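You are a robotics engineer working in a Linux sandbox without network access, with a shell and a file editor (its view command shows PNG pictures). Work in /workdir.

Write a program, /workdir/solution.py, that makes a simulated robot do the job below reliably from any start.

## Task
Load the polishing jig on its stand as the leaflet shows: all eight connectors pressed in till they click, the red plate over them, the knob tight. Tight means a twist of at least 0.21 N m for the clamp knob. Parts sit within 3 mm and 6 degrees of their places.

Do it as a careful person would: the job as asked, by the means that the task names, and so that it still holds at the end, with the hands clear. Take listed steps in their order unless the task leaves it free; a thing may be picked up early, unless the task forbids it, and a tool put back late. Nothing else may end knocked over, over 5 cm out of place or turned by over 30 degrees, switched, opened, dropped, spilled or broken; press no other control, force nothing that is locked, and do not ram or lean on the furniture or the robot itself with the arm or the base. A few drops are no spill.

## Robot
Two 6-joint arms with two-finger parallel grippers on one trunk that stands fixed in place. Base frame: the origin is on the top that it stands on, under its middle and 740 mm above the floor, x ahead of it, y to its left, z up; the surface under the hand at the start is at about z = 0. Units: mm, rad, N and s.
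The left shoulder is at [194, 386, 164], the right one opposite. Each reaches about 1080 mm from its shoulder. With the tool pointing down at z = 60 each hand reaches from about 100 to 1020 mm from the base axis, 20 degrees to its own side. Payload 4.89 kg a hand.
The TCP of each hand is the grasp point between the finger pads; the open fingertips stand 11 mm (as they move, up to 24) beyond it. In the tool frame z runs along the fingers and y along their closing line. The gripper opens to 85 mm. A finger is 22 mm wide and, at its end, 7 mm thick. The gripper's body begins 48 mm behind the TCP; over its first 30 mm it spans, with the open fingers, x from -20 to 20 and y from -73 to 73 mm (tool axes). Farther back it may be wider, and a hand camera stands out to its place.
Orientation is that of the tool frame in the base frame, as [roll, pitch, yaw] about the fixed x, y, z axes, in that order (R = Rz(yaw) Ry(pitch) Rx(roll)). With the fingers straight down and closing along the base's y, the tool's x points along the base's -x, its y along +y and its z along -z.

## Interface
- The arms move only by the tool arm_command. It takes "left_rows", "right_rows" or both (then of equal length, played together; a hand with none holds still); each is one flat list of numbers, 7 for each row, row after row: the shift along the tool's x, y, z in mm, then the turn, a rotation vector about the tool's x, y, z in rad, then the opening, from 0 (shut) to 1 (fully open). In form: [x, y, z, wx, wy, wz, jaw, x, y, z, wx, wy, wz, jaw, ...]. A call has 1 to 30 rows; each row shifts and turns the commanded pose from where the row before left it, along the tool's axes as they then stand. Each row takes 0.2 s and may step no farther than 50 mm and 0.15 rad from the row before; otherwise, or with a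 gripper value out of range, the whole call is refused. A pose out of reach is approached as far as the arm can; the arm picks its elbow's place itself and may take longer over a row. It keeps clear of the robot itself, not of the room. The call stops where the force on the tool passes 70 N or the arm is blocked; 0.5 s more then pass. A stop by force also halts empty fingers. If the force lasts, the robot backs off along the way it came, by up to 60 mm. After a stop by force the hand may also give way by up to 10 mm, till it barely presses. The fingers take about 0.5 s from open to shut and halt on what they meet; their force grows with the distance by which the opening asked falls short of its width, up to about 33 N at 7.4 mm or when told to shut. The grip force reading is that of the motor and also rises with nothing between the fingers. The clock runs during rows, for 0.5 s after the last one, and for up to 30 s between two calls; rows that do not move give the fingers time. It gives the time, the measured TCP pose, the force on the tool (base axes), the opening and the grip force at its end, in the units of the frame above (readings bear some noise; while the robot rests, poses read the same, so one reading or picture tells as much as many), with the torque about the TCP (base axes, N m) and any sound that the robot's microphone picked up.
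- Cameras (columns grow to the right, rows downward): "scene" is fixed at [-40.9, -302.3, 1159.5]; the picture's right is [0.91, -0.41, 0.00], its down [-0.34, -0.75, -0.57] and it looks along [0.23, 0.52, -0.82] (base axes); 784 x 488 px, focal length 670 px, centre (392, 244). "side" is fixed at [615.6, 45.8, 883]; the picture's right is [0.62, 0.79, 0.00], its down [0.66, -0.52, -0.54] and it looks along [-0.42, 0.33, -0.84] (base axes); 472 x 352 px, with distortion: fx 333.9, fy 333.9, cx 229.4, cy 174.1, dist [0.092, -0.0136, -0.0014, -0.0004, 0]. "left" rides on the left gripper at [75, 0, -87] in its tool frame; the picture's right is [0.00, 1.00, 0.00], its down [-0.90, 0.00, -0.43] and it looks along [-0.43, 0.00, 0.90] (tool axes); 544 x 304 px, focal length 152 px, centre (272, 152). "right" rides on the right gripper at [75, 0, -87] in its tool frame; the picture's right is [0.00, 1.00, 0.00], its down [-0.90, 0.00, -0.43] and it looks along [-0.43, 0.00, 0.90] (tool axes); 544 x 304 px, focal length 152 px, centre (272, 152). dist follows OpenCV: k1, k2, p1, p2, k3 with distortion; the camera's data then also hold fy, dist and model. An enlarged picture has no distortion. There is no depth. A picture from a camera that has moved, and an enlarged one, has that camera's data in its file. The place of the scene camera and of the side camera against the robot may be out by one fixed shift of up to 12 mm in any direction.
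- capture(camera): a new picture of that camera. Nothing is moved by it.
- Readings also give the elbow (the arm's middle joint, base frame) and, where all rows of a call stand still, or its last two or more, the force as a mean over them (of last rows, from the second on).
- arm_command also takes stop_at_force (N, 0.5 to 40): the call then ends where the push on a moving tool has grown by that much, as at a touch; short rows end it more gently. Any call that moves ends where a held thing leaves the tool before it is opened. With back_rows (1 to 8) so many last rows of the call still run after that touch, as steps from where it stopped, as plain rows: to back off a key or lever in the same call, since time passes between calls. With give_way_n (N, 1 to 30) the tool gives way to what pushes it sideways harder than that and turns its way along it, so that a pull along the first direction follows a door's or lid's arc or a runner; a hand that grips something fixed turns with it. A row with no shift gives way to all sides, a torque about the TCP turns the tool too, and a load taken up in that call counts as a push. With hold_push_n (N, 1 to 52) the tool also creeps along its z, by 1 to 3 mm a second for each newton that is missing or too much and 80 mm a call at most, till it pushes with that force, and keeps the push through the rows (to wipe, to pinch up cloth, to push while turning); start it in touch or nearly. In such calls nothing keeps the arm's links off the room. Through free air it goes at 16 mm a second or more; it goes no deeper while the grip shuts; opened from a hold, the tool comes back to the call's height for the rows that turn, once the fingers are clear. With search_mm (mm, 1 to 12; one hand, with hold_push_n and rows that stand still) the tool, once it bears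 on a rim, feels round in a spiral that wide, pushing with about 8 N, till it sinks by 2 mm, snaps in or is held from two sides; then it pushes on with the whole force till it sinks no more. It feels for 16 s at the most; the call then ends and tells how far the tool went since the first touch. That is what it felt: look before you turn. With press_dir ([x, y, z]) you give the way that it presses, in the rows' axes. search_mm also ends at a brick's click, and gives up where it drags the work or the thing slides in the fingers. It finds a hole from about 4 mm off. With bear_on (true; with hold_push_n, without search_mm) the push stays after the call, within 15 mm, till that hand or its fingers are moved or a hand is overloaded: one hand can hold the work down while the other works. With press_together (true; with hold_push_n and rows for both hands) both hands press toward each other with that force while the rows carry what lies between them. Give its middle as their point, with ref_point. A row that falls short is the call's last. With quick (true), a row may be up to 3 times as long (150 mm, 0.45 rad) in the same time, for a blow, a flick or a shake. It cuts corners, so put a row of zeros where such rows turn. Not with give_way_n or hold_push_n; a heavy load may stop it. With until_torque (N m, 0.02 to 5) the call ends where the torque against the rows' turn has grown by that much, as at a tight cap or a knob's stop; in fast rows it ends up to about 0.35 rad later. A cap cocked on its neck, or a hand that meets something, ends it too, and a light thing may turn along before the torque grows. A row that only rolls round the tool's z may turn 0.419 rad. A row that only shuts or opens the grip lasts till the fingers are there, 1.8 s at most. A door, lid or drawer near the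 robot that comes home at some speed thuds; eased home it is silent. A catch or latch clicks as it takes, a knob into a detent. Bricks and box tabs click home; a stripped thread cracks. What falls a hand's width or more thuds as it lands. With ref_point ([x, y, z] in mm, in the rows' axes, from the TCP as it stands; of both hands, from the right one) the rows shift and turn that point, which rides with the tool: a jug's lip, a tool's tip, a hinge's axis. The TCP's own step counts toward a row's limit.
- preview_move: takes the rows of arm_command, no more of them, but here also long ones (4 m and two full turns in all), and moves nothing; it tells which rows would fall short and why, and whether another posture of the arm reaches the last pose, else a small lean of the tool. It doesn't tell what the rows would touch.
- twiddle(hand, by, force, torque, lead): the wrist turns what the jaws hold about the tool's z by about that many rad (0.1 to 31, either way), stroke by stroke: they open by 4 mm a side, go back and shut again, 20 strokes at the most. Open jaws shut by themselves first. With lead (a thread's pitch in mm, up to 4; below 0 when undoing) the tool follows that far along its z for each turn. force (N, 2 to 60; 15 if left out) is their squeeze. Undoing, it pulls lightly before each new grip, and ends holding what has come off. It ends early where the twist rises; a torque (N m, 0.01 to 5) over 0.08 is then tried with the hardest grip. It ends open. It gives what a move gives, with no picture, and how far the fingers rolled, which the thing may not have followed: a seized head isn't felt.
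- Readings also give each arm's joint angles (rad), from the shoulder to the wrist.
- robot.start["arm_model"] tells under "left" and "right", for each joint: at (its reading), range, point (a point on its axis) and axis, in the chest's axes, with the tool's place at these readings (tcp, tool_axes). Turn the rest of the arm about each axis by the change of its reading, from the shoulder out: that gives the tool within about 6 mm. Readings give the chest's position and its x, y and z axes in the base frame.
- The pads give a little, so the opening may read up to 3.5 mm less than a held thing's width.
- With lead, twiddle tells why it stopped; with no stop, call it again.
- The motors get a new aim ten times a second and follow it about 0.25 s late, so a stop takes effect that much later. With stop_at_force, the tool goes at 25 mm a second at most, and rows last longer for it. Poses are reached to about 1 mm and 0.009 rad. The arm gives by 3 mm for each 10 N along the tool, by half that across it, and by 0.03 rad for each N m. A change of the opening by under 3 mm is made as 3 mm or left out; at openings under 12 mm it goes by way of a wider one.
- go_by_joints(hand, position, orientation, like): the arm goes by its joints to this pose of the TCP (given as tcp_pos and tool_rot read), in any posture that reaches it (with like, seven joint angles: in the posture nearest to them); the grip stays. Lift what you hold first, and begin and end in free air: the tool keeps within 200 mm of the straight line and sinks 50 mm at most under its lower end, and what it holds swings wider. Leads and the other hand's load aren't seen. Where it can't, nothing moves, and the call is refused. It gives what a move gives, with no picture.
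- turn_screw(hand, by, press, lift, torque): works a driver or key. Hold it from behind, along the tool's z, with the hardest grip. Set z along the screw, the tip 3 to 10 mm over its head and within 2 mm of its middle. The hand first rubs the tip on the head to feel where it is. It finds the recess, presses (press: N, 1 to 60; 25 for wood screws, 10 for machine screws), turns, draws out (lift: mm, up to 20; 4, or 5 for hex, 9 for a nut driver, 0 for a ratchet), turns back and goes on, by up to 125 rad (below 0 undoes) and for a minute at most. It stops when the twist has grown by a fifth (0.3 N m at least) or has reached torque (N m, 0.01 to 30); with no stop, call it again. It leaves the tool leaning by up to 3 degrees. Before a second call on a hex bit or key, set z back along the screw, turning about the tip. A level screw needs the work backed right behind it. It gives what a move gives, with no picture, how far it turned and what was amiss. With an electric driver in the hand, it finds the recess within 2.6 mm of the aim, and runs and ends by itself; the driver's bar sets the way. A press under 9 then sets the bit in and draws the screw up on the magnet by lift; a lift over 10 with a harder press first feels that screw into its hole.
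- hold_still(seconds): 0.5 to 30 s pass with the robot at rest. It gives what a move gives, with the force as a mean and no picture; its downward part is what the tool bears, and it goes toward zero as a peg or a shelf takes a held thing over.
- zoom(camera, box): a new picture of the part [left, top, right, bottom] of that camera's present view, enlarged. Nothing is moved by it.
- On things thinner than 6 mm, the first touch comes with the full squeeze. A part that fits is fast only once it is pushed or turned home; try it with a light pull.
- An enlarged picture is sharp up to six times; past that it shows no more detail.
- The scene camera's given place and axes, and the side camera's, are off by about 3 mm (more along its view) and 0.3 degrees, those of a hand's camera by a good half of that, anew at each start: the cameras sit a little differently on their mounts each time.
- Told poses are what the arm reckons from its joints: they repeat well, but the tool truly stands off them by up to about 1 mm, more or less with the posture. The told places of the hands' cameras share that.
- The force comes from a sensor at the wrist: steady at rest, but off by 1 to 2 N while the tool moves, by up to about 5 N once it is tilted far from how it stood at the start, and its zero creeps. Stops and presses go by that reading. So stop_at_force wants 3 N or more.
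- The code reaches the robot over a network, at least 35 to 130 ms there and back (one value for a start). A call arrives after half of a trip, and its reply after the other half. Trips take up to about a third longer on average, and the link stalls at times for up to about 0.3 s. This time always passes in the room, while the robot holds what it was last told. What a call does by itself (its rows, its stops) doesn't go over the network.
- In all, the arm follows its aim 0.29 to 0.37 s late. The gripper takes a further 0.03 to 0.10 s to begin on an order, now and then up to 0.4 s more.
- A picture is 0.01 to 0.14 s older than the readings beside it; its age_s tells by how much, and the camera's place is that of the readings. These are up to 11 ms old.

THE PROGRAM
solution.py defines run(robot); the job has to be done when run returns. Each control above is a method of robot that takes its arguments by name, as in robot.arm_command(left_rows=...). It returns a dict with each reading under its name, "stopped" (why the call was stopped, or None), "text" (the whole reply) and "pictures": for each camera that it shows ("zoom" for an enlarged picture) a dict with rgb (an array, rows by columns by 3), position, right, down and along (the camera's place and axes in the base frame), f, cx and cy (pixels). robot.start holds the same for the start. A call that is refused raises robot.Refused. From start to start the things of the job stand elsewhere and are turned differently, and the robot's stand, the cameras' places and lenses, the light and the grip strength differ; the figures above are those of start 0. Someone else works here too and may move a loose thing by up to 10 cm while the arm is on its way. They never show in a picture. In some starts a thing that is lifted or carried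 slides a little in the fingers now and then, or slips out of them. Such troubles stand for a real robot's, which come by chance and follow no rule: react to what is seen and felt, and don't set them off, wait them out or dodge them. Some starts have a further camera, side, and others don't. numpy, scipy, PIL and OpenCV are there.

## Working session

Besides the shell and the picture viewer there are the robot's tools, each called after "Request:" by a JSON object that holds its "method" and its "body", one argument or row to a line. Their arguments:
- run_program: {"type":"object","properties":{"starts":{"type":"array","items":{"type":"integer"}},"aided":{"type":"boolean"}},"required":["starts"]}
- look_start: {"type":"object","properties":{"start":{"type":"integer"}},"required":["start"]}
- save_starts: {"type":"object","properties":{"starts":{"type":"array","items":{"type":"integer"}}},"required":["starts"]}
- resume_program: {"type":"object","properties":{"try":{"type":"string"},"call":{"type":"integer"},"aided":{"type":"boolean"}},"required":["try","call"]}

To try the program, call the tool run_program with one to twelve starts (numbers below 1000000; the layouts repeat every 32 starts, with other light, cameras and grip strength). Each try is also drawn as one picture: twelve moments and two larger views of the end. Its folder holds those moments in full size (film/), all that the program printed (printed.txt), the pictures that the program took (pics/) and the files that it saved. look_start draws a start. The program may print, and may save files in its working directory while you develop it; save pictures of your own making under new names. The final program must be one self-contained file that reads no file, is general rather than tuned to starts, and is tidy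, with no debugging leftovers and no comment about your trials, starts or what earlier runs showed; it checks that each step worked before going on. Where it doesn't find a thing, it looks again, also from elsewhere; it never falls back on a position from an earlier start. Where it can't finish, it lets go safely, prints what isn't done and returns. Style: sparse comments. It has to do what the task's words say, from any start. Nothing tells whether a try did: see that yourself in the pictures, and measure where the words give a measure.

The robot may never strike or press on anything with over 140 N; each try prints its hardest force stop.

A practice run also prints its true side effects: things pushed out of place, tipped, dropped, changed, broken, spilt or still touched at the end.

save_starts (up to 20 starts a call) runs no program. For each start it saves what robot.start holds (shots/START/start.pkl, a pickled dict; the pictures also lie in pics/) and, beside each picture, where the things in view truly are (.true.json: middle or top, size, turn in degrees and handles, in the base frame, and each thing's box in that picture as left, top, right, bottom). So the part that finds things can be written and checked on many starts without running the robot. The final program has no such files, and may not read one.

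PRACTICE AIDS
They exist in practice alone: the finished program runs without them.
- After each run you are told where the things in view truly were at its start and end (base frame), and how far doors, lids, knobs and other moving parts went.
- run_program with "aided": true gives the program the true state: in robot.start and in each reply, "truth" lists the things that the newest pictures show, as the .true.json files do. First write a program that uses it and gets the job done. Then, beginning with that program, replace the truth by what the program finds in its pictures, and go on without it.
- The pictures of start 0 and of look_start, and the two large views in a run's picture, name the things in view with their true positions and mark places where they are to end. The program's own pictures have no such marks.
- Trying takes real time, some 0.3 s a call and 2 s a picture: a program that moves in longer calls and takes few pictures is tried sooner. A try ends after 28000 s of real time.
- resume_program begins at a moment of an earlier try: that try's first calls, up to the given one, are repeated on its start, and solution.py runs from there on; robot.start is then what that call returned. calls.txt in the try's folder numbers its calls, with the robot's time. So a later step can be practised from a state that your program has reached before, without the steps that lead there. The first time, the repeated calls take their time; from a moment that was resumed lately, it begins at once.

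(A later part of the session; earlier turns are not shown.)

```bash
cd /workdir && sed -n 1,520p solution.py
```

```text
"""Loads the polishing jig: jig on its stand, eight connectors, the red plate, the knob."""
from contextlib import suppress
from dataclasses import dataclass
from functools import cached_property, lru_cache
from itertools import cycle, islice, product

import cv2
import numpy as np
from scipy.ndimage import distance_transform_edt
from scipy.optimize import least_squares
from scipy.spatial.transform import Rotation
from scipy.special import expit

PI = np.pi
inv, norm = np.linalg.inv, np.linalg.norm


def wrap(angle, period=2 * PI):
    return (angle + period / 2) % period - period / 2


def turn(vector):
    return Rotation.from_rotvec(vector).as_matrix()


def pose(position, rotation=np.eye(3)):
    T = np.eye(4)
    T[:3, :3], T[:3, 3] = rotation, position
    return T


def upright(x, y, z, yaw=0.0):
    return pose([x, y, z], turn([0, 0, yaw]))


def downward(x, y, z, yaw, lean=0.0):
    """A tool pose with the fingers down, then leant about their closing line, camera side up."""
    return pose([x, y, z], turn([0, 0, yaw]) @ turn([PI, 0, 0]) @ turn([0, lean, 0]))


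def angles_of(tool):
    return np.arctan2(tool[0, 1], -tool[1, 1]), np.arctan2(tool[2, 0], -tool[2, 2])


def apply(T, points):
    return np.asarray(points, float) @ T[:3, :3].T + T[:3, 3]


def yaw_of(T):
    return np.arctan2(T[1, 0], T[0, 0])


def tilt_of(T):
    return np.arccos(min(1.0, abs(T[2, 2])))


def nudged(T, step):
    """T shifted by step[:3] and turned about its own origin by step[3:], in the outer axes."""
    return pose(T[:3, 3] + step[:3], turn(step[3:]) @ T[:3, :3])


def shifted(T, x=0.0, y=0.0, z=0.0):
    return pose(T[:3, 3] + [x, y, z], T[:3, :3])


def step_between(A, B):
    return np.r_[B[:3, 3] - A[:3, 3], Rotation.from_matrix(B[:3, :3] @ A[:3, :3].T).as_rotvec()]


def gap(A, B):
    return norm(A[:2, 3] - B[:2, 3])


class Failed(Exception):
    pass


class Setback(Failed):
    """Something went wrong that another try may mend."""


# ---------------------------------------------------------------- shapes

MAT, DARK, METAL, WHITE, RED, BLUE, BLACK, UNKNOWN, HOLE = range(9)
COLOURS = np.array([[115, 160, 135], [55, 55, 60], [150, 150, 150], [210, 210, 205],
                    [190, 45, 40], [40, 75, 170], [10, 10, 10], [0, 0, 0]], float)


def box(sx, sy, z0, z1, colour, at=(0, 0)):
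    ring = np.array([[1, 1], [-1, 1], [-1, -1], [1, -1]]) * [sx / 2, sy / 2] + at
    return np.c_[ring, np.full(4, z0)], np.c_[ring, np.full(4, z1)], colour


def rod(diameter, z0, z1, colour, at=(0, 0), top=None):
    n = 12 if diameter < 12 else 24 if diameter < 50 else 48
    angles = np.arange(n) * 2 * PI / n
    ring = np.c_[np.cos(angles), np.sin(angles)] / (1 + np.cos(PI / n))
    return (np.c_[ring * diameter + at, np.full(n, z0)],
            np.c_[ring * (top or diameter) + at, np.full(n, z1)], colour)


def spread(ends, spacing):
    along = ends[:, 1] - ends[:, 0]
    length = norm(along, axis=1)
    count = np.maximum(1, np.round(length / spacing)).astype(int)
    edge = np.repeat(np.arange(len(ends)), count)
    share = np.concatenate([(np.arange(n) + 0.5) / n for n in count])
    return ends[edge, 0] + along[edge] * share[:, None], (along / length[:, None])[edge]


class Shape:
    """Convex solids of one colour each; those coloured HOLE are cut out of the others."""

    def __init__(self, *solids):
        normals, offsets, self.first, ends, faces, rims = [], [], [], [], [], []
        for low, high, colour in solids:
            n, k = len(low), len(normals)
            self.first.append(k)
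            sides = np.cross(np.roll(low, -1, 0) - low, high - low)
            sides /= norm(sides, axis=1)[:, None]
            normals += [*sides, [0, 0, -1], [0, 0, 1]]
            offsets += [*(sides * low).sum(1), -low[0, 2], high[0, 2]]
            for i in range(n):
                j = (i + 1) % n
                ends += [(low[i], low[j]), (high[i], high[j]), (low[j], high[j])]
                faces += [(k + i, k + n), (k + i, k + n + 1), (k + i, k + j)]
                rims += [colour == HOLE] * 3
        self.normals, self.offsets = np.array(normals, float), np.array(offsets, float)
        self.ends, self.faces, self.rims = np.array(ends), np.array(faces), np.array(rims)
        self.colours = np.array([s[2] for s in solids])
        self.corners = self.ends[:, 0]

    @cached_property
    def skeleton(self):
        """Points along the edges, about 2 mm apart."""
        points = spread(self.ends[~self.rims], 2)[0]
        return points[np.unique(np.rint(points / 1.5), axis=0, return_index=True)[1]]

    def distance(self, points):
        """How near the nearest of the points comes; below 0 inside."""
        outside = np.maximum.reduceat(self.normals @ points.T - self.offsets[:, None], self.first)
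        return outside[self.colours != HOLE].min(initial=np.inf)

    def cast(self, eye, rays):
        """Depth and colour of the first surface along each ray."""
        slope = rays @ self.normals.T + 1e-12
        depth = (self.offsets - self.normals @ eye) / slope
        enter = np.maximum.reduceat(np.where(slope < 0, depth, -np.inf), self.first, axis=1)
        leave = np.minimum.reduceat(np.where(slope > 0, depth, np.inf), self.first, axis=1)
        solid = self.colours != HOLE
        start = enter[:, solid]
        for h in np.flatnonzero(~solid):
            inside = (enter[:, [h]] <= start + 1e-3) & (start < leave[:, [h]])
            start = np.where(inside, leave[:, [h]], start)
        start = np.where((start < leave[:, solid] - 1e-3) & (start > 0), start, np.inf)
        return start.min(1), self.colours[solid][start.argmin(1)]

    def outline(self, eye, spacing):
        """Points on the edges that may bound a colour as seen from eye, with their directions."""
        facing = self.normals @ eye > self.offsets
        turning = facing[self.faces[:, 0]] != facing[self.faces[:, 1]]
        return spread(self.ends[turning | self.rims], spacing)


# ---------------------------------------------------------------- the parts

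EIGHT = tuple(range(8))
PORTS = [(40 * np.cos(k * PI / 4), 40 * np.sin(k * PI / 4)) for k in EIGHT]
SOCKETS = [(x, y) for y in (24, -24) for x in (-45, -15, 15, 45)]
STAND_FLOOR, STAND_TOP = 22.0, 30.3
PORT_FLOOR, PORT_TOP, POST_TOP, STUD_TOP = 8.0, 18.0, 33.0, 69.0
SOCKET_FLOOR, SOCKET_TOP = 16.0, 25.0
FERRULE, BODY, CONNECTOR_LENGTH = 2.8, 25.0, 55.0
HUB_TOP, KNOB_TOP, PITCH = 22.0, 20.3, 1.25


def connector_solids(at=(0, 0), z=0.0):
    return [box(9, 7.7, z + FERRULE, z + BODY, BLUE, at),
            rod(7.1, z + BODY, z + CONNECTOR_LENGTH, BLUE, at, top=3.5)]


@lru_cache
def jig_with(filled):
    # The jig's polished sides mirror the mat, so only its top face makes an outline.
    return Shape(box(120, 104, 7.5, PORT_FLOOR, METAL), rod(18, PORT_FLOOR, POST_TOP, METAL),
                 rod(8, POST_TOP, STUD_TOP, METAL),
                 *[box(15.4, 14.4, PORT_FLOOR, PORT_TOP, DARK, p) for p in PORTS],
                 *[box(9.4, 8.4, PORT_FLOOR, PORT_TOP, HOLE, PORTS[k]) for k in EIGHT if k not in filled],
                 *[solid for k in filled for solid in connector_solids(PORTS[k], PORT_FLOOR)])


@lru_cache
def holder_with(filled):
    return Shape(box(131.6, 87.8, 0, 15.5, WHITE),
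                 *[box(16, 14.6, 15.5, SOCKET_TOP, WHITE, p) for p in SOCKETS],
                 *[solid for k in filled for solid in connector_solids(SOCKETS[k], SOCKET_FLOOR)])


STAND = Shape(box(175.3, 126.6, 0, 6, DARK), box(131.4, 115.6, 6, STAND_TOP, DARK),
              box(121.2, 105.2, STAND_FLOOR, STAND_TOP, HOLE))
PLATE = Shape(rod(102, 0, 4.2, RED), rod(28, 4.2, HUB_TOP, RED),
              *[rod(9.8, 0, 4.2, HOLE, p) for p in PORTS])
KNOB = Shape(rod(30.4, 6.7, KNOB_TOP, DARK), rod(20, 0, 6.7, DARK),
             rod(10.2, KNOB_TOP - 0.1, KNOB_TOP + 0.02, BLACK))
CONNECTOR = Shape(*connector_solids())


# ---------------------------------------------------------------- pictures

class View:
    """A picture with its camera; blind lists the (shape, pose) that hide parts of it."""

    def __init__(self, picture, frame=None, blind=()):
        self.rgb, self.blind = picture["rgb"], list(blind)
        self.f, self.centre = picture["f"], np.array([picture["cx"], picture["cy"]])
        self.frame = told_frame(picture) if frame is None else frame
        self.size = np.array(self.rgb.shape[1::-1])
        self.smooth = cv2.GaussianBlur(self.rgb.astype(np.float32), (0, 0), 0.8)

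    @cached_property
    def maps(self):
        return colour_maps(self.rgb)

    @property
    def eye(self):
        return self.frame[:3, 3]

    def project(self, points):
        local = apply(inv(self.frame), points)
        return self.centre + self.f * local[..., :2] / np.maximum(local[..., 2:], 1e-3)

    def rays(self, pixels):
        local = np.c_[(pixels - self.centre) / self.f, np.ones(len(pixels))]
        return local @ self.frame[:3, :3].T

    def shows(self, pixels, margin=0):
        return ((pixels > margin) & (pixels < self.size - margin)).all(-1)

    def sample(self, pixels, image=None):
        grid = np.clip(pixels - 0.5, -9, 9999).astype(np.float32)
        return cv2.remap(self.smooth if image is None else image, grid[..., 0], grid[..., 1],
                         cv2.INTER_LINEAR, borderMode=cv2.BORDER_REPLICATE)

    def expected(self, pixels, things):
        """The colour that things, standing on the mat, would give at each pixel."""
        rays = self.rays(pixels)
        nearest, seen = np.full(len(rays), np.inf), np.full(len(rays), MAT)
        for shape, T in [*things, *self.blind]:
            depth, colour = shape.cast(apply(inv(T), self.eye), rays @ T[:3, :3])
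            seen = np.where(depth < nearest, colour, seen)
            nearest = np.minimum(depth, nearest)
        return seen, nearest


def told_frame(picture):
    axes = np.c_[picture["right"], picture["down"], picture["along"]]
    return pose(picture["position"], Rotation.from_matrix(axes).as_matrix())


STEP = 0.5


class Edges:
    """Where a shape should show colour borders in a view, and the picture's contrast across them."""

    def __init__(self, view, shape, T, others, reach):
        scale = view.f / apply(inv(view.frame), T[:3, 3])[2]
        points, along = shape.outline(apply(inv(T), view.eye), 5 / scale)
        pixels = view.project(apply(T, points))
        tangent = view.project(apply(T, points + 0.1 * along)) - pixels
        stretch = norm(tangent, axis=1)
        normal = tangent[:, ::-1] * [1, -1] / (stretch[:, None] + 1e-9)
        keep = view.shows(pixels, 4) & (stretch > 0.02 * scale)
        points, pixels, normal = points[keep], pixels[keep], normal[keep]

        across = np.array([-2, -0.1, 0.1, 2])[:, None, None]
        seen, depth = view.expected((pixels + across * normal).reshape(-1, 2), [(shape, T), *others])
        seen, depth = seen.reshape(4, -1), depth.reshape(4, -1)
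        own = apply(inv(view.frame), apply(T, points))[:, 2]
        keep = ((seen[0] == seen[1]) & (seen[2] == seen[3]) & (seen[1] != seen[2])
                & (seen != UNKNOWN).all(0) & (depth[1:3].min(0) > own - 1.5))
        self.view, self.points, self.normal = view, points[keep], normal[keep]
        self.pixels, self.sides = pixels[keep], seen[1:3, keep].T

        change = COLOURS[self.sides[:, 1]] - COLOURS[self.sides[:, 0]]
        black = (self.sides == DARK).any(1, keepdims=True)
        weight = change - np.where(black, 0.5, 0.85) * change.mean(1, keepdims=True)
        weight /= (weight * change).sum(1, keepdims=True)
        self.half = int(max(3, reach * scale) / STEP)
        offsets = np.arange(-self.half - 2, self.half + 3) * STEP
        grid = self.pixels[:, None] + offsets[:, None] * self.normal[:, None]
        aside = self.normal[:, None, ::-1] * [1, -1]
        self.contrast = np.zeros((len(grid), 2 * self.half + 1))
        self.brighter = np.zeros(len(grid))
        if len(grid):
            colour = sum(view.sample(grid + k * aside) for k in (-1.5, 0, 1.5)) / 3
            rise = colour[:, 4:] - colour[:, :-4]
            self.contrast = np.einsum("nkc,nc->nk", rise, weight)
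            self.brighter = np.tanh(rise[:, self.half].mean(1) / 10)

    def shift(self, T):
        return ((self.view.project(apply(T, self.points)) - self.pixels) * self.normal).sum(1)

    def slopes(self, T, axes):
        steps = np.diag([0.1] * 3 + [1e-3] * 3)[axes]
        return np.stack([self.shift(nudged(T, s)) / s.sum() for s in steps], 1)

    def peaks(self):
        """The offset in pixels of the strongest border across each point, and whether it is clear."""
        n = np.arange(len(self.contrast))
        best = self.contrast[:, 1:-1].argmax(1) + 1
        a, b, c = (self.contrast[n, best + k] for k in (-1, 0, 1))
        fine = np.clip(0.5 * (a - c) / np.minimum(a - 2 * b + c, -1e-9), -1, 1)
        return (best + fine - self.half) * STEP, (b > 0.07) & (b >= a) & (b >= c)


@dataclass
class Fit:
    T: np.ndarray
    score: float
    count: int


# Each round of a fit: how far from the shape's edges it looks in mm, and how far off one may be in pixels.
FINE = ((0.8, 2.0), (0.8, 1.2), (0.8, 0.8), (0.8, 0.6))
ROUGH = ((12, 16), (8, 10), (5, 6), (3, 4), (1.5, 2.5))


def fit(views, shape, T, others, reach, swing, loose, rounds=FINE):
    """Moves a shape onto its edges in the views, searching reach mm and swing rad round T.

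    loose gives how far each of the six ways to move is to be expected (0: not at all);
    score is the share of the shape's edges that were found in the end.
    """
    loose = np.array(loose, float)
    if reach:
        T = coarse_fit(views, shape, T, others, reach, swing)
    start, axes = T, np.flatnonzero(loose)
    score, count = 0.0, 0
    for margin, width in rounds:
        edges = [Edges(view, shape, T, others, margin) for view in views]
        count = sum(len(e.points) for e in edges)
        if count < 12:
            return Fit(T, 0.0, count)
        offset, clear = (np.concatenate(x) for x in zip(*(e.peaks() for e in edges)))
        # The last unknown is how far bright areas bleed into dark ones.
        slopes = np.vstack([np.c_[e.slopes(T, axes), e.brighter] for e in edges])
        moved = step_between(start, T)
        prior = np.diag(1 / np.r_[loose[axes], 0.3] ** 2)
        step = np.zeros(len(axes) + 1)
        for _ in range(5):
            weight = clear / (1 + ((offset - slopes @ step) / width) ** 2) ** 2
            step = np.linalg.solve(slopes.T * weight @ slopes + prior,
                                   slopes.T * weight @ offset - prior @ np.r_[moved[axes], 0])
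        T = nudged(T, np.eye(6)[:, axes] @ step[:-1])
        score = np.mean(clear & (np.abs(offset - slopes @ step) < 1.2))
    return Fit(T, float(score), count)


def coarse_fit(views, shape, T, others, reach, swing):
    """The shift in x and y and the turn about z, on a grid, that put the most edges on borders."""
    radius = np.abs(shape.corners[:, :2]).max()
    shifts = np.linspace(-reach, reach, 21)
    swings = np.linspace(-swing, swing, 2 * int(min(7, swing * radius / 0.7)) + 1)
    swings -= swings.mean()
    grid = np.stack(np.meshgrid(shifts, shifts, swings), -1).reshape(-1, 3)
    votes = -1e-3 * np.abs(grid).sum(1)
    for view in views:
        edges = Edges(view, shape, T, others, 1.5 * reach + swing * radius)
        if len(edges.points):
            strength = cv2.blur(np.clip(edges.contrast, 0, 0.25), (5, 1))
            index = np.rint(edges.slopes(T, [0, 1, 5]) @ grid.T / STEP).astype(int) + edges.half
            votes += np.take_along_axis(strength, np.clip(index, 0, 2 * edges.half), 1).sum(0)
    dx, dy, dyaw = grid[votes.argmax()]
    return nudged(T, np.array([dx, dy, 0, 0, 0, dyaw]))


# ---------------------------------------------------------------- spotting parts from afar

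def ramp(x, low, high):
    return np.clip((x - low) / (high - low), 0, 1)


def colour_maps(rgb):
    """How much each pixel looks like each material, with the mat as the reference for the light."""
    image = cv2.GaussianBlur(rgb.astype(np.float32), (0, 0), 0.6) + 4
    r, g, b = cv2.split(image)
    green = (g > 1.15 * r) & (g < 2.2 * r) & (g > 0.95 * b) & (g > 70)
    usual = np.median(image[green], 0) if green.mean() > 0.01 else COLOURS[MAT]
    small = cv2.resize(np.dstack([image, np.ones_like(g)]) * green[..., None], None,
                       fx=1 / 8, fy=1 / 8, interpolation=cv2.INTER_AREA)
    small = cv2.GaussianBlur(small, (0, 0), 7)
    local = (small[..., :3] + 0.02 * usual) / (small[..., 3:] + 0.02)
    image = image / cv2.resize(local, g.shape[::-1]) * COLOURS[MAT]
    r, g, b = np.moveaxis(np.log(image), 2, 0)
    light = image.mean(2) / COLOURS[MAT].mean()
    red = ramp(r - g, 0.25, 0.6)
    blue = ramp(b - g, 0.15, 0.4) * ramp(b - r, 0.4, 0.7)
    mat = ramp(g - r, 0.1, 0.22) * ramp(g - b, -0.03, 0.06) * ramp(light, 0.4, 0.55)
    grey = np.clip(1 - red - blue - mat, 0, 1)
    maps = dict(mat=mat, red=red, blue=blue, grey=grey, dark=grey * ramp(-light, -1.0, -0.7),
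                pale=grey * ramp(light, 0.7, 1.0), shade=np.log(light),
                tint=ramp(image @ [-0.5, -0.5, 1], 22, 62))
    return {name: m.astype(np.float32) for name, m in maps.items()}


def circle(radius, n=16, phase=0.0):
    angles = np.arange(n) * 2 * PI / n + phase
    return radius * np.c_[np.cos(angles), np.sin(angles)]


def patch(sx, sy, n=7):
    x, y = np.meshgrid(np.linspace(-sx / 2, sx / 2, n), np.linspace(-sy / 2, sy / 2, n))
    return np.c_[x.ravel(), y.ravel()]


def border(sx, sy, n=9):
    points = patch(sx, sy, n)
    return points[(np.abs(points) > [sx / 2 - 0.01, sy / 2 - 0.01]).any(1)]


@dataclass
class Part:
    """clues: (map, height, points that should have it, points that shouldn't, worst, best).

    tilts are the slants at which it may come to lie after a fall.
    """
    name: str
    shape: Shape
    radius: float
    period: float
    yaws: int
    clues: list
    tilts: tuple = (0, 0.25)


NOWHERE = np.zeros((0, 2))
AROUND_PORTS = np.vstack([p + border(11, 10, 3) for p in np.array(PORTS)])
PARTS = {part.name: part for part in [
    Part("stand", STAND, 108, PI, 24, [
        ("dark", 15, patch(160, 110), NOWHERE, 0.4, 0.95),
        ("dark", 12, border(164, 114), border(192, 144), 0.2, 0.9),
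        ("mat", 10, border(204, 156), NOWHERE, 0.0, 0.7)]),
    Part("jig", jig_with(()), 80, PI, 24, [
        ("grey", 8, patch(108, 92), NOWHERE, 0.5, 0.9),
        ("mat", 8, border(132, 116), border(110, 94), 0.1, 0.9),
        ("shade", 14, np.vstack([circle(42, 8, PI / 8), circle(22, 8)]), AROUND_PORTS, 0.03, 0.4)]),
    Part("holder", holder_with(EIGHT), 80, PI, 24, [
        ("pale", 15, np.vstack([patch(120, 8), border(122, 78)]), NOWHERE, 0.2, 0.7),
        ("blue", 36, np.array(SOCKETS), NOWHERE, -0.3, 0.6),
        ("mat", 10, border(150, 106), border(122, 78), 0.1, 0.8)]),
    Part("plate", PLATE, 52, PI / 4, 1, [
        ("red", 4, np.vstack([circle(15), circle(30), circle(46)]), circle(58), 0.4, 0.9),
        ("mat", 2, circle(64), NOWHERE, 0.0, 0.7)], (0, 0.45, 1.0)),
    Part("knob", KNOB, 16, 2 * PI, 1, [
        ("dark", 14, np.vstack([circle(5, 6), circle(11)]), NOWHERE, 0.5, 0.95),
        ("shade", 12, circle(23), circle(9), 0.2, 0.8),
        ("mat", 12, circle(26), NOWHERE, 0.1, 0.8)], (0, 0.7, PI / 2))]}
CELL = 2.5


def plan_grid(low, high, cell):
    xs, ys = (np.arange(a, b, cell) for a, b in zip(low, high))
    return np.stack(np.meshgrid(xs, ys), -1)


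def flatten(view, image, grid, z):
    """An image of the view, laid on the level plane at height z; also where the view covers it."""
    pixels = view.project(np.dstack([grid, np.full(grid.shape[:2], z)]))
    return view.sample(pixels, image), view.shows(pixels)


def stencil(plus, minus, yaw):
    half = int(norm(np.vstack([plus, minus]), axis=1).max() / CELL) + 1
    kernel = np.zeros((2 * half + 1,) * 2, np.float32)
    for points, sign in ((plus, 1), (minus, -1)):
        i, j = (np.rint(points @ turn([0, 0, yaw])[:2, :2].T / CELL).astype(int) + half).T
        np.add.at(kernel, (j, i), sign / max(1, len(points)))
    return kernel


def likeness(view, part, clues, grid, height=0.0):
    """How well the clues fit a level part at each of its yaws and each place of the grid."""
    scores = np.ones((part.yaws, *grid.shape[:2]), np.float32)
    for name, z, plus, minus, worst, best in clues:
        layer = np.multiply(*flatten(view, view.maps[name], grid, height + z))
        for k, score in enumerate(scores):
            kernel = stencil(plus, minus, k * part.period / part.yaws)
            value = cv2.filter2D(layer, -1, kernel, borderType=cv2.BORDER_CONSTANT)
            score *= ramp(value, worst, best) + 0.1 * ramp(value, best, 2 * best - worst)
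    return scores


def spot(view, part, low, high, most=3):
    """The likeliest places (score, pose) of a part on the bench between two corners."""
    grid = plan_grid(np.array(low) - part.radius, np.array(high) + part.radius, CELL)
    scores = likeness(view, part, part.clues, grid)
    top = scores.max(0) * ((grid >= low) & (grid <= high)).all(2)
    found = []
    while len(found) < most and top.max() > 0.03:
        j, i = np.unravel_index(top.argmax(), top.shape)
        found.append((float(top[j, i]), upright(*grid[j, i], 0, scores[:, j, i].argmax() * part.period / part.yaws)))
        top[norm(grid - grid[j, i], axis=2) < max(40, part.radius)] = 0
    return found


def fit_tumbled(views, part, shape, near, others, seat):
    """The pose of a part that may lie in its seat or at any height and slant, from views from several sides."""
    grid = plan_grid(near[:2] - 60 - part.radius, near[:2] + 60 + part.radius, CELL)
    clues, heights = [clue for clue in part.clues if clue[0] != "mat"], np.arange(0, 100, 7)
    votes = np.array([np.prod([likeness(view, part, clues, grid, z) + 0.05 for view in views], 0) for z in heights])
    level, k, j, i = np.unravel_index(votes.argmax(), votes.shape)
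    middle = pose([0, 0, clues[0][1]])
    centre = upright(*grid[j, i], heights[level], k * part.period / part.yaws) @ middle
    starts = [centre @ pose([0, 0, 0], turn([*axis, 0])) @ upright(0, 0, 0, yaw) @ inv(middle)
              for yaw in ((0, PI / 2) if part.yaws > 1 else (0,))
              for tilt in part.tilts for axis in circle(tilt, 1 + int(4 * bool(tilt) + 4 * tilt))]
    seated = [seat] if gap(seat, pose(near)) < 60 else []
    spins = (0, -PI / 12, PI / 12) if part.name == "plate" else (0,)
```

```bash
cd /workdir && sed -n 520,1020p solution.py
```

```text
    def refined(T, rounds):
        return fit(views, shape, T, others, 0, 0, (20, 20, 20, 0.5, 0.5, 0.5), rounds)

    def merit(found):
        return found.score * min(1, found.count / 110) * (found.T[2, 2] > -0.3)

    fits = []
    for rise in (0, 20, -20):
        rough = sorted((refined(T, ROUGH) for T in [shifted(T, z=rise) for T in starts] + seated), key=merit)
        fits += [refined(f.T @ upright(0, 0, 0, spin), ROUGH[2:] + FINE) for f in rough[-4:] for spin in spins]
        if max(map(merit, fits)) > 0.55:
            break
    return max(fits, key=merit)


# ---------------------------------------------------------------- a connector that lies astray

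BODY_MIDDLE = pose([0, 0, 14])
STANDING = 0.12


def beyond(view, pixels, T):
    """How far the pixels lie outside the silhouette of a connector at T, in mm."""
    gaps = []
    for low, high, _ in connector_solids():
        corners = view.project(apply(T, np.vstack([low, high])))
        ring = corners[cv2.convexHull(corners.astype(np.float32), returnPoints=False).ravel()]
        normals = (np.roll(ring, -1, 0) - ring)[:, ::-1] * [1, -1]
        normals /= norm(normals, axis=1)[:, None] + 1e-9
        gaps.append((pixels @ normals.T - (ring * normals).sum(1)).max(1))
    return np.min(gaps, 0) * apply(inv(view.frame), T[:3, 3])[2] / view.f


class OddBlue:
    """The blue in a view that the known connectors don't account for."""

    def __init__(self, view, connectors, things):
        self.view, self.things = view, things
        self.pixels = plan_grid((0.5, 0.5), view.size, 1)
        self.known = np.zeros(self.pixels.shape[:2], bool)
        for T in connectors:
            near = self.around(T, 45)
            self.known[near] |= beyond(view, self.pixels[near], T) < 2.5
        self.blue = view.maps["tint"] * ~self.known

    def around(self, T, radius):
        middle = apply(T, [0, 0, CONNECTOR_LENGTH / 2])
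        scale = self.view.f / max(50, apply(inv(self.view.frame), middle)[2])
        return norm(self.pixels - self.view.project(middle), axis=2) < radius * scale

    def blobs(self):
        """Where each patch of blue would lie if it were a little above the bench."""
        _, _, stats, middles = cv2.connectedComponentsWithStats((self.blue > 0.4).astype(np.uint8))
        rays = self.view.rays(middles[1:] + 0.5)
        depth = (20 - self.view.eye[2]) / np.minimum(rays[:, 2], -1e-3)
        area = stats[1:, cv2.CC_STAT_AREA] * (depth / self.view.f) ** 2
        return (self.view.eye + rays * depth[:, None])[(area > 25) & (area < 1200)]

    def at(self, points):
        pixels = self.view.project(points)
        blurred = cv2.GaussianBlur(self.blue + np.float32(0.3) * self.known, (0, 0), 4)
        return self.view.sample(pixels, blurred) * self.view.shows(pixels)

    def evidence(self, T, margin):
        """The pixels round a connector at T that can tell about it, and their blue."""
        near = self.around(T, 45) & ~self.known
        near[::2] = False
        pixels, blue = self.pixels[near], self.blue[near]
        near = beyond(self.view, pixels, T) < margin
        pixels, blue = pixels[near], blue[near]
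        own = self.view.expected(pixels, [(CONNECTOR, T)])
        hidden = (own[0] != MAT) & (self.view.expected(pixels, self.things)[1] <= own[1])
        return pixels[~hidden | (blue > 0.5)], blue[~hidden | (blue > 0.5)]


def pointing(axis):
    """A turn that takes z to the axis and keeps y level."""
    return turn([0, 0, np.arctan2(axis[1], axis[0])]) @ turn([0, np.arccos(np.clip(axis[2], -1, 1)), 0])


def fit_silhouette(sights, T, widths):
    """Moves a connector onto the blue, with edges of these softnesses in turn; the score is the overlap."""
    for width in widths:
        seen = [(sight.view, *sight.evidence(T, 4 + 6 * width)) for sight in sights]
        blue, middle = np.concatenate([s[2] for s in seen]), T @ BODY_MIDDLE

        def moved(step):
            return nudged(middle, step * [1, 1, 1, 0.05, 0.05, 0.05]) @ inv(BODY_MIDDLE)

        def cover(step):
            return np.concatenate([expit(-beyond(view, pixels, moved(step)) / width) for view, pixels, _ in seen])

        step = least_squares(lambda s: np.r_[cover(s - 1) - blue, 0.1 * (s - 1)], np.ones(6),
                             diff_step=0.02, max_nfev=12).x - 1
        T, model = moved(step), cover(step)
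    return Fit(T, np.minimum(model, blue).sum() / (np.maximum(model, blue).sum() + 1), int(blue.sum()))


def fit_stray(sights, near):
    """The pose of a connector close to a point, from views of it from several sides."""
    level = plan_grid(near[:2] - 40, near[:2] + 40, 2).reshape(-1, 2)
    points = np.stack([np.c_[level, np.full(len(level), z)] for z in range(3, 70, 2)])
    votes = np.prod([sight.at(points) + 0.1 for sight in sights], 0)
    votes *= 1 - norm(level - near[:2], axis=1) / 150
    middle = points.reshape(-1, 3)[votes.argmax()]
    axes = np.array([[*heading * np.sin(tilt), np.cos(tilt)]
                     for tilt in np.arange(0, 2.2, PI / 16) for heading in circle(1, 1 + int(36 * np.sin(tilt)))])
    lines = middle + np.linspace(-8, 36, 12)[:, None] * axes[:, None]
    axis = axes[np.prod([sight.at(lines) + 0.1 for sight in sights], 0).sum(1).argmax()]
    starts = [pose(middle + along * axis, pointing(way)) @ inv(BODY_MIDDLE)
              for along, way in ((0, axis), (20, -axis), (0, (0, 0, 1)))]
    best = max((fit_silhouette(sights, T, (1.5, 0.7)) for T in starts), key=lambda f: f.score)
    return max((fit_silhouette(sights, best.T @ upright(0, 0, 0, roll), (0.5, 0.25)) for roll in np.arange(4) * PI / 4),
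               key=lambda f: f.score)


def settled(T, things):
    """A connector's pose with its faces level or upright, lowered or raised onto what lies under it."""
    if tilt_of(T) < STANDING and T[2, 2] > 0:
        T = upright(*apply(T, [0, 0, 14]) - [0, 0, 14], yaw_of(T))
    else:
        T = pose(T[:3, 3], pointing(T[:3, 2]))
    along = np.arange(0, CONNECTOR_LENGTH + 1, 2.5)
    points = apply(T, along[:, None] * [0, 0, 1])
    points[:, 2] -= np.where(along <= BODY, 4.2, 2.8) * np.sin(tilt_of(T))
    gaps, eye = points[:, 2], points.mean(0) + [0, 0, 5000]
    for shape, P in things:
        depth = shape.cast(apply(inv(P), eye), (points - eye) @ P[:3, :3])[0]
        gaps = np.minimum(gaps, (depth - 1) * 5000)
    return shifted(T, z=-gaps.min()) if abs(gaps.min()) < 4 else T


# ---------------------------------------------------------------- the gripper

FULL_OPENING = 85.0
CAMERA_MOUNT = pose([75, 0, -87.4], turn([0, -np.arcsin(0.4303), 0]) @ turn([0, 0, PI / 2]))
# The gripper's solids are outlines in the tool's y and z, drawn out along its x.
SIDEWAYS = pose([0, 0, 0], np.array([[0, 0, 1], [1, 0, 0], [0, 1, 0]]))


def fingertips(opening):
    """How far the fingertips stand beyond the TCP."""
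    return np.sqrt(57.15 ** 2 - (opening / 2 - 4.9) ** 2) - 32.6


def slab(outline, low, high, colour=UNKNOWN):
    ring = cv2.convexHull(np.array(outline, np.float32))[:, 0].astype(float)
    return (*(np.c_[ring, np.full(len(ring), z)] for z in (low, high)), colour)


@lru_cache
def gripper(opening):
    y, z = opening / 2, fingertips(opening)
    knuckle = (62 + opening / 15, -61 - opening / 4)
    finger = [([(y, z), (y + 7, z), (y + 7, z - 37), (y, z - 37)], 11),
              ([(y + 7, z - 6), (y + 13, z - 6), (y + 13, z - 37), (y + 7, z - 37)], 7.5),
              ([(y + 1, z - 37), (y + 13, z - 37), (y + 27, z - 43), (y + 31, z - 52), (y + 1, z - 52)], 14),
              ([(y + 30, z - 47), (y + 20, z - 52), (30, -90), knuckle, (knuckle[0], -92)], 14),
              ([(y + 2, z - 39), (y + 14, z - 39), (20, -80), (7, -80)], 18)]
    palm = slab([(-20, -46), (20, -46), (41, -72), (38, -90), (-38, -90), (-41, -72)], -20, 20)
    return Shape(palm, box(80, 200, -40, 40, UNKNOWN, (0, -185)), box(56, 55, 40, 100, UNKNOWN, (0, -102)),
                 *[slab(np.multiply(outline, [side, 1]), -half, half)
                   for outline, half in finger for side in (1, -1)])


def pad_faces(opening):
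    """The finger pads as the camera sees them, with the closing line as the shape's z."""
    tip, inner = fingertips(opening), opening / 2
    arc = 5 * np.array([[1, 0], [0.87, 0.5], [0.5, 0.87], [0, 1]]) + [6, tip - 5]
    outline = [*arc, *arc * [-1, 1], (11, tip - 37), (-11, tip - 37)]
    return Shape(*[slab(outline, z, z + 6.5, DARK) for z in (inner, -inner - 6.5)],
                 *[box(22, 30, z, z + 24, UNKNOWN, (0, tip - 21)) for z in (inner + 6.5, -inner - 30.5)])


def clearance(tool, opening, things):
    """The least gap between the gripper and the things or the bench."""
    body, frame = gripper(opening), tool @ SIDEWAYS
    corners = apply(frame, body.corners)
    least = corners[:, 2].min()
    for shape, T in things:
        if gap(T, tool) < 220 + 100 * (tool[2, 2] > -0.7):
            points = shape.skeleton[shape.skeleton @ T[2, :3] + T[2, 3] > corners[:, 2].min() - 5]
            if len(points):
                least = min(least, body.distance(apply(inv(frame) @ T, points)),
                            shape.distance(apply(inv(T), corners[corners[:, 2] < 95])))
    return least


# ---------------------------------------------------------------- one arm

WRIST_OFFSET, WRIST_LINK, TOOL_LENGTH, STRETCHED = 134.0, 100.0, 242.0, 817.0
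HOUSING_RADIUS, HOUSING_LENGTH = 86.0, 205.0
GIVE = np.array([0.15, 0.15, 0.33])
HIGH, SWING, ROCKING = 320.0, 0.145, 1.3


@dataclass
class Load:
    """held is the part's pose in the tool's frame; home is the tool's pose where it took the part at origin."""
    name: str
    grip: "Grip"
    held: np.ndarray
    home: np.ndarray
    origin: np.ndarray


def housing_width(height):
    """How far the shoulder's housing stands out from its axis at a height above that axis."""
    return np.sqrt(np.maximum(0, HOUSING_RADIUS ** 2 - height ** 2))


class Hand:
    def __init__(self, robot, name):
        self.robot, self.name = robot, name
        model = robot.start["arm_model"][name]
        self.shoulder = np.array(model["point"][0]) + robot.start["chest position"]
        self.outward = np.sign(self.shoulder[1])
        self.lens = robot.start["pictures"][name]
        self.mount, self.calibration, self.camera_errors = CAMERA_MOUNT, 0.0, []
        self.sounds, self.load = [], None
        self.read(robot.start)
        self.aim, self.jaw = self.tcp, FULL_OPENING
        self.first_swing, self.most_swing = self.swing(self.tcp), PI

    def read(self, reply):
        rotation = Rotation.from_euler("xyz", reply[self.name + "_tool_rot"]).as_matrix()
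        self.tcp = pose(reply[self.name + "_tcp_pos"], rotation)
        self.force = np.array(reply.get(self.name + "_mean force", reply[self.name + "_force"]))
        self.torque = np.array(reply[self.name + "_ft_torque"])
        self.opening = reply[self.name + "_opening"]
        self.sounds += [str(reply["heard"])] if reply.get("heard") else []
        return reply

    # Reach

    def bearing(self, point):
        x, y = point[:2] - self.shoulder[:2]
        return wrap(np.arctan2(y, x) - self.outward * PI / 4) + self.outward * PI / 4

    def posture(self, T):
        """The wrist's distance and direction from the base, the arm's span, the last joint's angle
        and the height of the wrist's lower joint."""
        wrist = T[:3, 3] - TOOL_LENGTH * T[:3, 2]
        radius = max(norm(wrist[:2] - self.shoulder[:2]), WRIST_OFFSET)
        out = np.sqrt(radius ** 2 - WRIST_OFFSET ** 2)
        azimuth = self.bearing(wrist) + self.outward * np.arcsin(WRIST_OFFSET / radius)
        ahead = np.array([np.cos(azimuth), np.sin(azimuth), 0])
        link = T[:3, 2] @ ahead * np.array([0, 0, 1]) - T[2, 2] * ahead
        link /= norm(link)
        joint = wrist[2] - WRIST_LINK * link[2]
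        span = np.hypot(out - WRIST_LINK * link @ ahead, joint - self.shoulder[2])
        return out, azimuth, span, np.arctan2(link @ T[:3, 1], -link @ T[:3, 0]), min(joint, wrist[2])

    def swing(self, T):
        return self.outward * self.posture(T)[1]

    def mind(self, points):
        """Limits the outward swing, in which the shoulder's housing sweeps low over the bench."""
        x, y, z = (points - self.shoulder).T
        radius, width = np.hypot(x, y), housing_width(z)
        swings = self.outward * np.arctan2(y, x) + PI / 2 - np.arcsin(np.minimum(1, width / radius))
        self.most_swing = swings[(radius < HOUSING_LENGTH) & (width > 0)].min(initial=PI)

    def dodge(self, T):
        """T moved out as far as it takes for the load to clear the shoulder's housing."""
        if self.load is None:
            return T
        frame = upright(*self.shoulder, self.posture(T)[1])
        ahead, aside, up = apply(inv(frame) @ T @ self.load.held, self.load.grip.shape.skeleton).T
        lack = (housing_width(up) - ahead)[-self.outward * aside < HOUSING_LENGTH].max(initial=0)
        return shifted(T, *lack * frame[:3, 0])

    def strain(self, T):
        """How awkward a pose is for this arm; infinite where it is surely out of reach."""
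        out, azimuth, span, roll, height = self.posture(T)
        if (out < 150 or span > STRETCHED - 6 or abs(roll) > 2.9 or height < 105
                or self.outward * azimuth > self.most_swing):
            return np.inf
        low = max(0, 75 - T[2, 3])
        cramped, folded = 190 + 15 * np.cos(roll) + low - out, 178 + 0.4 * low - out
        wrist = T[:2, 3] - TOOL_LENGTH * T[:2, 2]
        intruding = 400 - norm(wrist - self.shoulder[:2] * [1, -1])
        limits = [cramped / 70, folded / 12, (span - 770) / 100, intruding / 70]
        return norm(np.maximum(0, limits)) ** 2 + 0.01 * abs(roll)

    def squeeze(self, T, opening):
        """How far the gripper comes too near the arm's own base and shoulder."""
        if gap(T, pose(self.shoulder)) > 300:
            return 0.0
        frame = upright(*self.shoulder, self.posture(T)[1])
        ahead, aside, up = apply(inv(frame) @ T @ SIDEWAYS, gripper(opening).corners).T
        beside = np.maximum(0, np.abs(aside + self.outward * 98) - 60)
        return max(0, 100 - np.hypot(ahead, aside)[up < 60].min(initial=100),
                   80 - norm([ahead, beside, up], axis=0).min())

    def route(self, A, B, keep_out=240.0, height=0.0):
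        """Level waypoints from A to B that go round the base and keep the last joint in its range."""
        (yaw_a, lean_a), (yaw_b, lean_b) = angles_of(A), angles_of(B)
        (_, azimuth_a, _, roll_a, _), (_, azimuth_b, _, roll_b, _) = self.posture(A), self.posture(B)
        twist = azimuth_b - azimuth_a - roll_b + roll_a
        twist += wrap(yaw_b - yaw_a - twist)
        a, b = A[:2, 3] - self.shoulder[:2], B[:2, 3] - self.shoulder[:2]
        first, sweep = self.bearing(A[:3, 3]), self.bearing(B[:3, 3]) - self.bearing(A[:3, 3])
        z = max(A[2, 3], B[2, 3], height)
        count = int(min(20, 1 + max(norm(a - b) / 60, abs(twist) / 0.4, abs(sweep) / 0.25)))
        path = [shifted(A, z=z - A[2, 3])]
        for t in np.arange(1, count) / count:
            point = a + t * (b - a)
            bearing = first + t * sweep if abs(sweep) > 2 else first + wrap(np.arctan2(*point[::-1]) - first)
            away = np.array([np.cos(bearing), np.sin(bearing)])
            T = downward(*self.shoulder[:2] + norm(point) * away, z, yaw_a + bearing - first + t * (twist - sweep),
                         np.clip(lean_a + t * (lean_b - lean_a), -0.65, 0.65))
            radius = (T[:2, 3] - TOOL_LENGTH * T[:2, 2] - self.shoulder[:2]) @ away
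            path.append(shifted(T, *away * (np.clip(radius, keep_out, 940 - z / 2) - radius)))
        return path + [shifted(B, z=z - B[2, 3]), B]

    def preview(self, path, opening=None):
        rows = np.array(self.rows(path, 1e4, 1.5))
        rows[:, 6] = (opening or self.jaw) / FULL_OPENING
        return self.robot.preview_move(**{self.name + "_rows": rows.ravel().tolist()})["text"]

    def can_follow(self, path):
        return "short" not in self.preview(path)

    def way_to(self, B, then=(), opening=None):
        """A route that the arm can follow to B and on through the further poses, or None."""
        for keep_out, height in ((240, 0), (320, 0), (280, HIGH)):
            path = self.route(self.aim, B, keep_out, height)
            if max(map(self.swing, path)) > max(self.most_swing, self.swing(self.aim) + 0.01):
                continue
            text = self.preview([*path, *then], opening)
            if "short" not in text:
                return path
            if "no clear posture" in text:
                break
        return None

    def can_work(self, tool, part, opening):
        """Whether the arm gets down to a pose from the travel height, with some play."""
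        inward = self.shoulder[:2] - tool[:2, 3]
        play = 3 * inward / norm(inward)
        then = [backed(tool, 30), shifted(tool, *play, -4), shifted(tool, *-play)]
        return self.way_to(hover(tool, part), then, opening) is not None

    # Moves

    def steps(self, path, step, swing):
        poses = [self.aim]
        for T in path:
            first, change = poses[-1], step_between(poses[-1], T)
            n = int(max(norm(change[:3]) / step, norm(change[3:]) / swing)) + 1
            poses += [nudged(first, change * i / n) for i in range(1, n + 1)]
        return poses

    def rows(self, path, step, swing):
        poses = self.steps(path, step, swing)
        return [[*step_between(np.eye(4), inv(A) @ B), self.jaw / FULL_OPENING] for A, B in zip(poses, poses[1:])]

    def play(self, path, step=40.0, **options):
        """Commands the poses in turn, whatever the tool meets; False if the call was stopped."""
        rows = self.rows(path, step, SWING)
        for i in range(0, len(rows), 30):
            flat = np.ravel(rows[i:i + 30]).tolist()
            if self.read(self.robot.arm_command(**{self.name + "_rows": flat}, **options))["stopped"]:
                self.aim = self.tcp
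                return False
        self.aim = path[-1]
        return True

    def move(self, *path, step=40.0, **options):
        """Goes through the poses in free air; False if it didn't arrive."""
        path = [self.dodge(T) for T in self.steps(path, step, SWING)[1:]]
        self.play(path, step, **options)
        miss = step_between(path[-1], self.tcp)
        arrived = norm(miss[:3]) < 2.5 and norm(miss[3:]) < 0.03
        self.aim = nudged(path[-1], 0.4 * miss) if arrived else self.tcp
        self.check_hold()
        return arrived

    def check_hold(self):
        if self.load and self.opening < 2:
            name, self.load = self.load.name, None
            raise Setback(f"the {name} slipped out of the fingers")

    def go(self, B):
        path = self.way_to(B)
        if path is None:
            raise Setback(f"the {self.name} arm can't get to its place")
        if not self.move(*path) and not (gap(self.tcp, self.dodge(B)) < 10 and self.move(B)):
            nearest = np.argmin([norm(step_between(T, self.tcp)[:3]) for T in path])
            self.move(path[max(0, nearest - 1)], step=15)
            raise Setback(f"the {self.name} arm was held up")

    def rise(self, height, step=25.0):
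        self.move(shifted(self.aim, z=max(0, height - self.aim[2, 3])), step=step)

    def keep_off(self, track):
        """Draws back from the other arm's track, swinging out no farther than it stood at first."""
        def room(T):
            return min(360, norm(track - T[:2, 3], axis=1).min())

        swings = np.linspace(0, np.clip(self.first_swing, 0, self.most_swing - 0.05), 4)
        rest = max((upright(*self.shoulder[:2], 0, self.outward * swing)
                    @ downward(out, -self.outward * WRIST_OFFSET, HIGH, PI)
                    for swing in swings for out in (270, 420, 570)), key=room)
        if self.tcp[2, 3] < HIGH - 40:
            self.rise(HIGH)
        if room(self.tcp) < room(rest) - 20:
            self.go(rest)

    def grip(self, opening):
        self.jaw, self.load = float(opening), None
        self.play([self.aim])

    def lower(self, goal):
        """Lowers the tool gently as far as goal, or till it just touches."""
        if not (self.play([shifted(goal, z=10)], step=5, stop_at_force=5)
                and self.play([goal], step=1, stop_at_force=4)):
            self.play([shifted(goal, z=self.tcp[2, 3] + 0.7 - goal[2, 3])])
        self.check_hold()

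    def rest(self):
        self.read(self.robot.hold_still(seconds=0.5))

    def press(self, goal, force, zero, pivot=None):
        """Lowers the tool to goal, giving way sideways, till it clicks or pushes with that force.

        zero is the force reading in free air. With a pivot, the tool rocks about that point once
        a straight push has failed. Gives the pose that the tool came to.
        """
        give = self.tcp[:3, :3] * GIVE @ self.tcp[:3, :3].T
        stalls, aside, sink = 0, np.zeros(2), 0.0
        start = shifted(goal, z=self.tcp[2, 3] - goal[2, 3])
        for _ in range(40):
            failing = stalls or self.tcp[2, 3] < goal[2, 3] - 0.5
            if pivot is not None and failing and self.force[2] - zero[2] > 12:
                aside += self.rock(pivot, zero)
            push, height = self.force - zero, self.tcp[2, 3]
            if self.clicked() or stalls == (2 if pivot is None else 3) or height < goal[2, 3] - 4:
                break
            shortfall = height - push[2] * give[2, 2] - self.aim[2, 3]
            if shortfall > 7:
                self.aim = shifted(self.aim, z=shortfall)
                break
            aside += 0.12 * self.side_force(zero)
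            sink += np.clip((force - push[2]) * give[2, 2], -3, 3)
            self.play([shifted(start, *aside - max(0, push[2]) * give[:2, 2], -sink)], step=3.1)
            self.check_hold()
            stuck = self.tcp[2, 3] > height - 0.3 and self.force[2] - zero[2] > 0.85 * force
            stalls = stalls + 1 if stuck else 0
        reached = pose(self.tcp[:3, 3], goal[:3, :3])
        self.play([reached], step=4)
        return reached

    def side_force(self, zero):
        force = (self.force - zero)[:2]
        return force - np.clip(force, -0.8, 0.8)

    def rock(self, pivot, zero):
        """Tips the tool a little to all sides in turn, which eases a jammed part in; gives how far it gave way."""
        middle, pads = self.aim, apply(self.tcp, [0, 0, fingertips(self.opening) - 6])
        aside = np.zeros(2)
        for axis in circle(ROCKING / norm(pads - pivot), 6):
            if not self.clicked():
                aside += 0.25 * self.side_force(zero)
                tipped = pose(pivot, turn([*axis, 0])) @ pose(-pivot) @ middle
                self.play([shifted(tipped, *aside), shifted(middle, *aside)], step=1)
        return aside

    def is_held_back(self, zero):
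        """Whether the load resists a light pull."""
        start = self.aim
        self.play([shifted(start, z=4)], step=1)
        self.rest()
        held_back = self.force[2] - zero[2] < -1.5
        if held_back:
            self.play([start], step=1)
        return held_back

    def clicked(self):
        return any("snap" in sound or "click" in sound for sound in self.sounds)

    # Pictures

    def lookout(self, radius, bearing, yaw=0.0):
        """A pose high over the bench, the camera facing away from the base unless turned by yaw."""
        return upright(*self.shoulder[:2], 0, bearing) @ downward(np.clip(radius, 290, 760), 0, HIGH - 20, PI + yaw)

    def look(self, points=None):
        """A picture from the hand, enlarged to the given points if any."""
        self.rest()
        if points is None:
            picture = self.robot.capture(camera=self.name)["pictures"][self.name]
        else:
            whole = View(self.lens, self.tcp @ self.mount)
            pixels = np.clip(whole.project(points), 0, whole.size)
            share = (np.ptp(pixels, axis=0) + 8) / whole.size
            half = whole.size / 2 * np.clip(share.max(), 1 / 6, 1)
            middle = np.clip((pixels.min(0) + pixels.max(0)) / 2, half, whole.size - half)
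            crop = [int(round(v)) for v in (*(middle - half), *(middle + half))]
```

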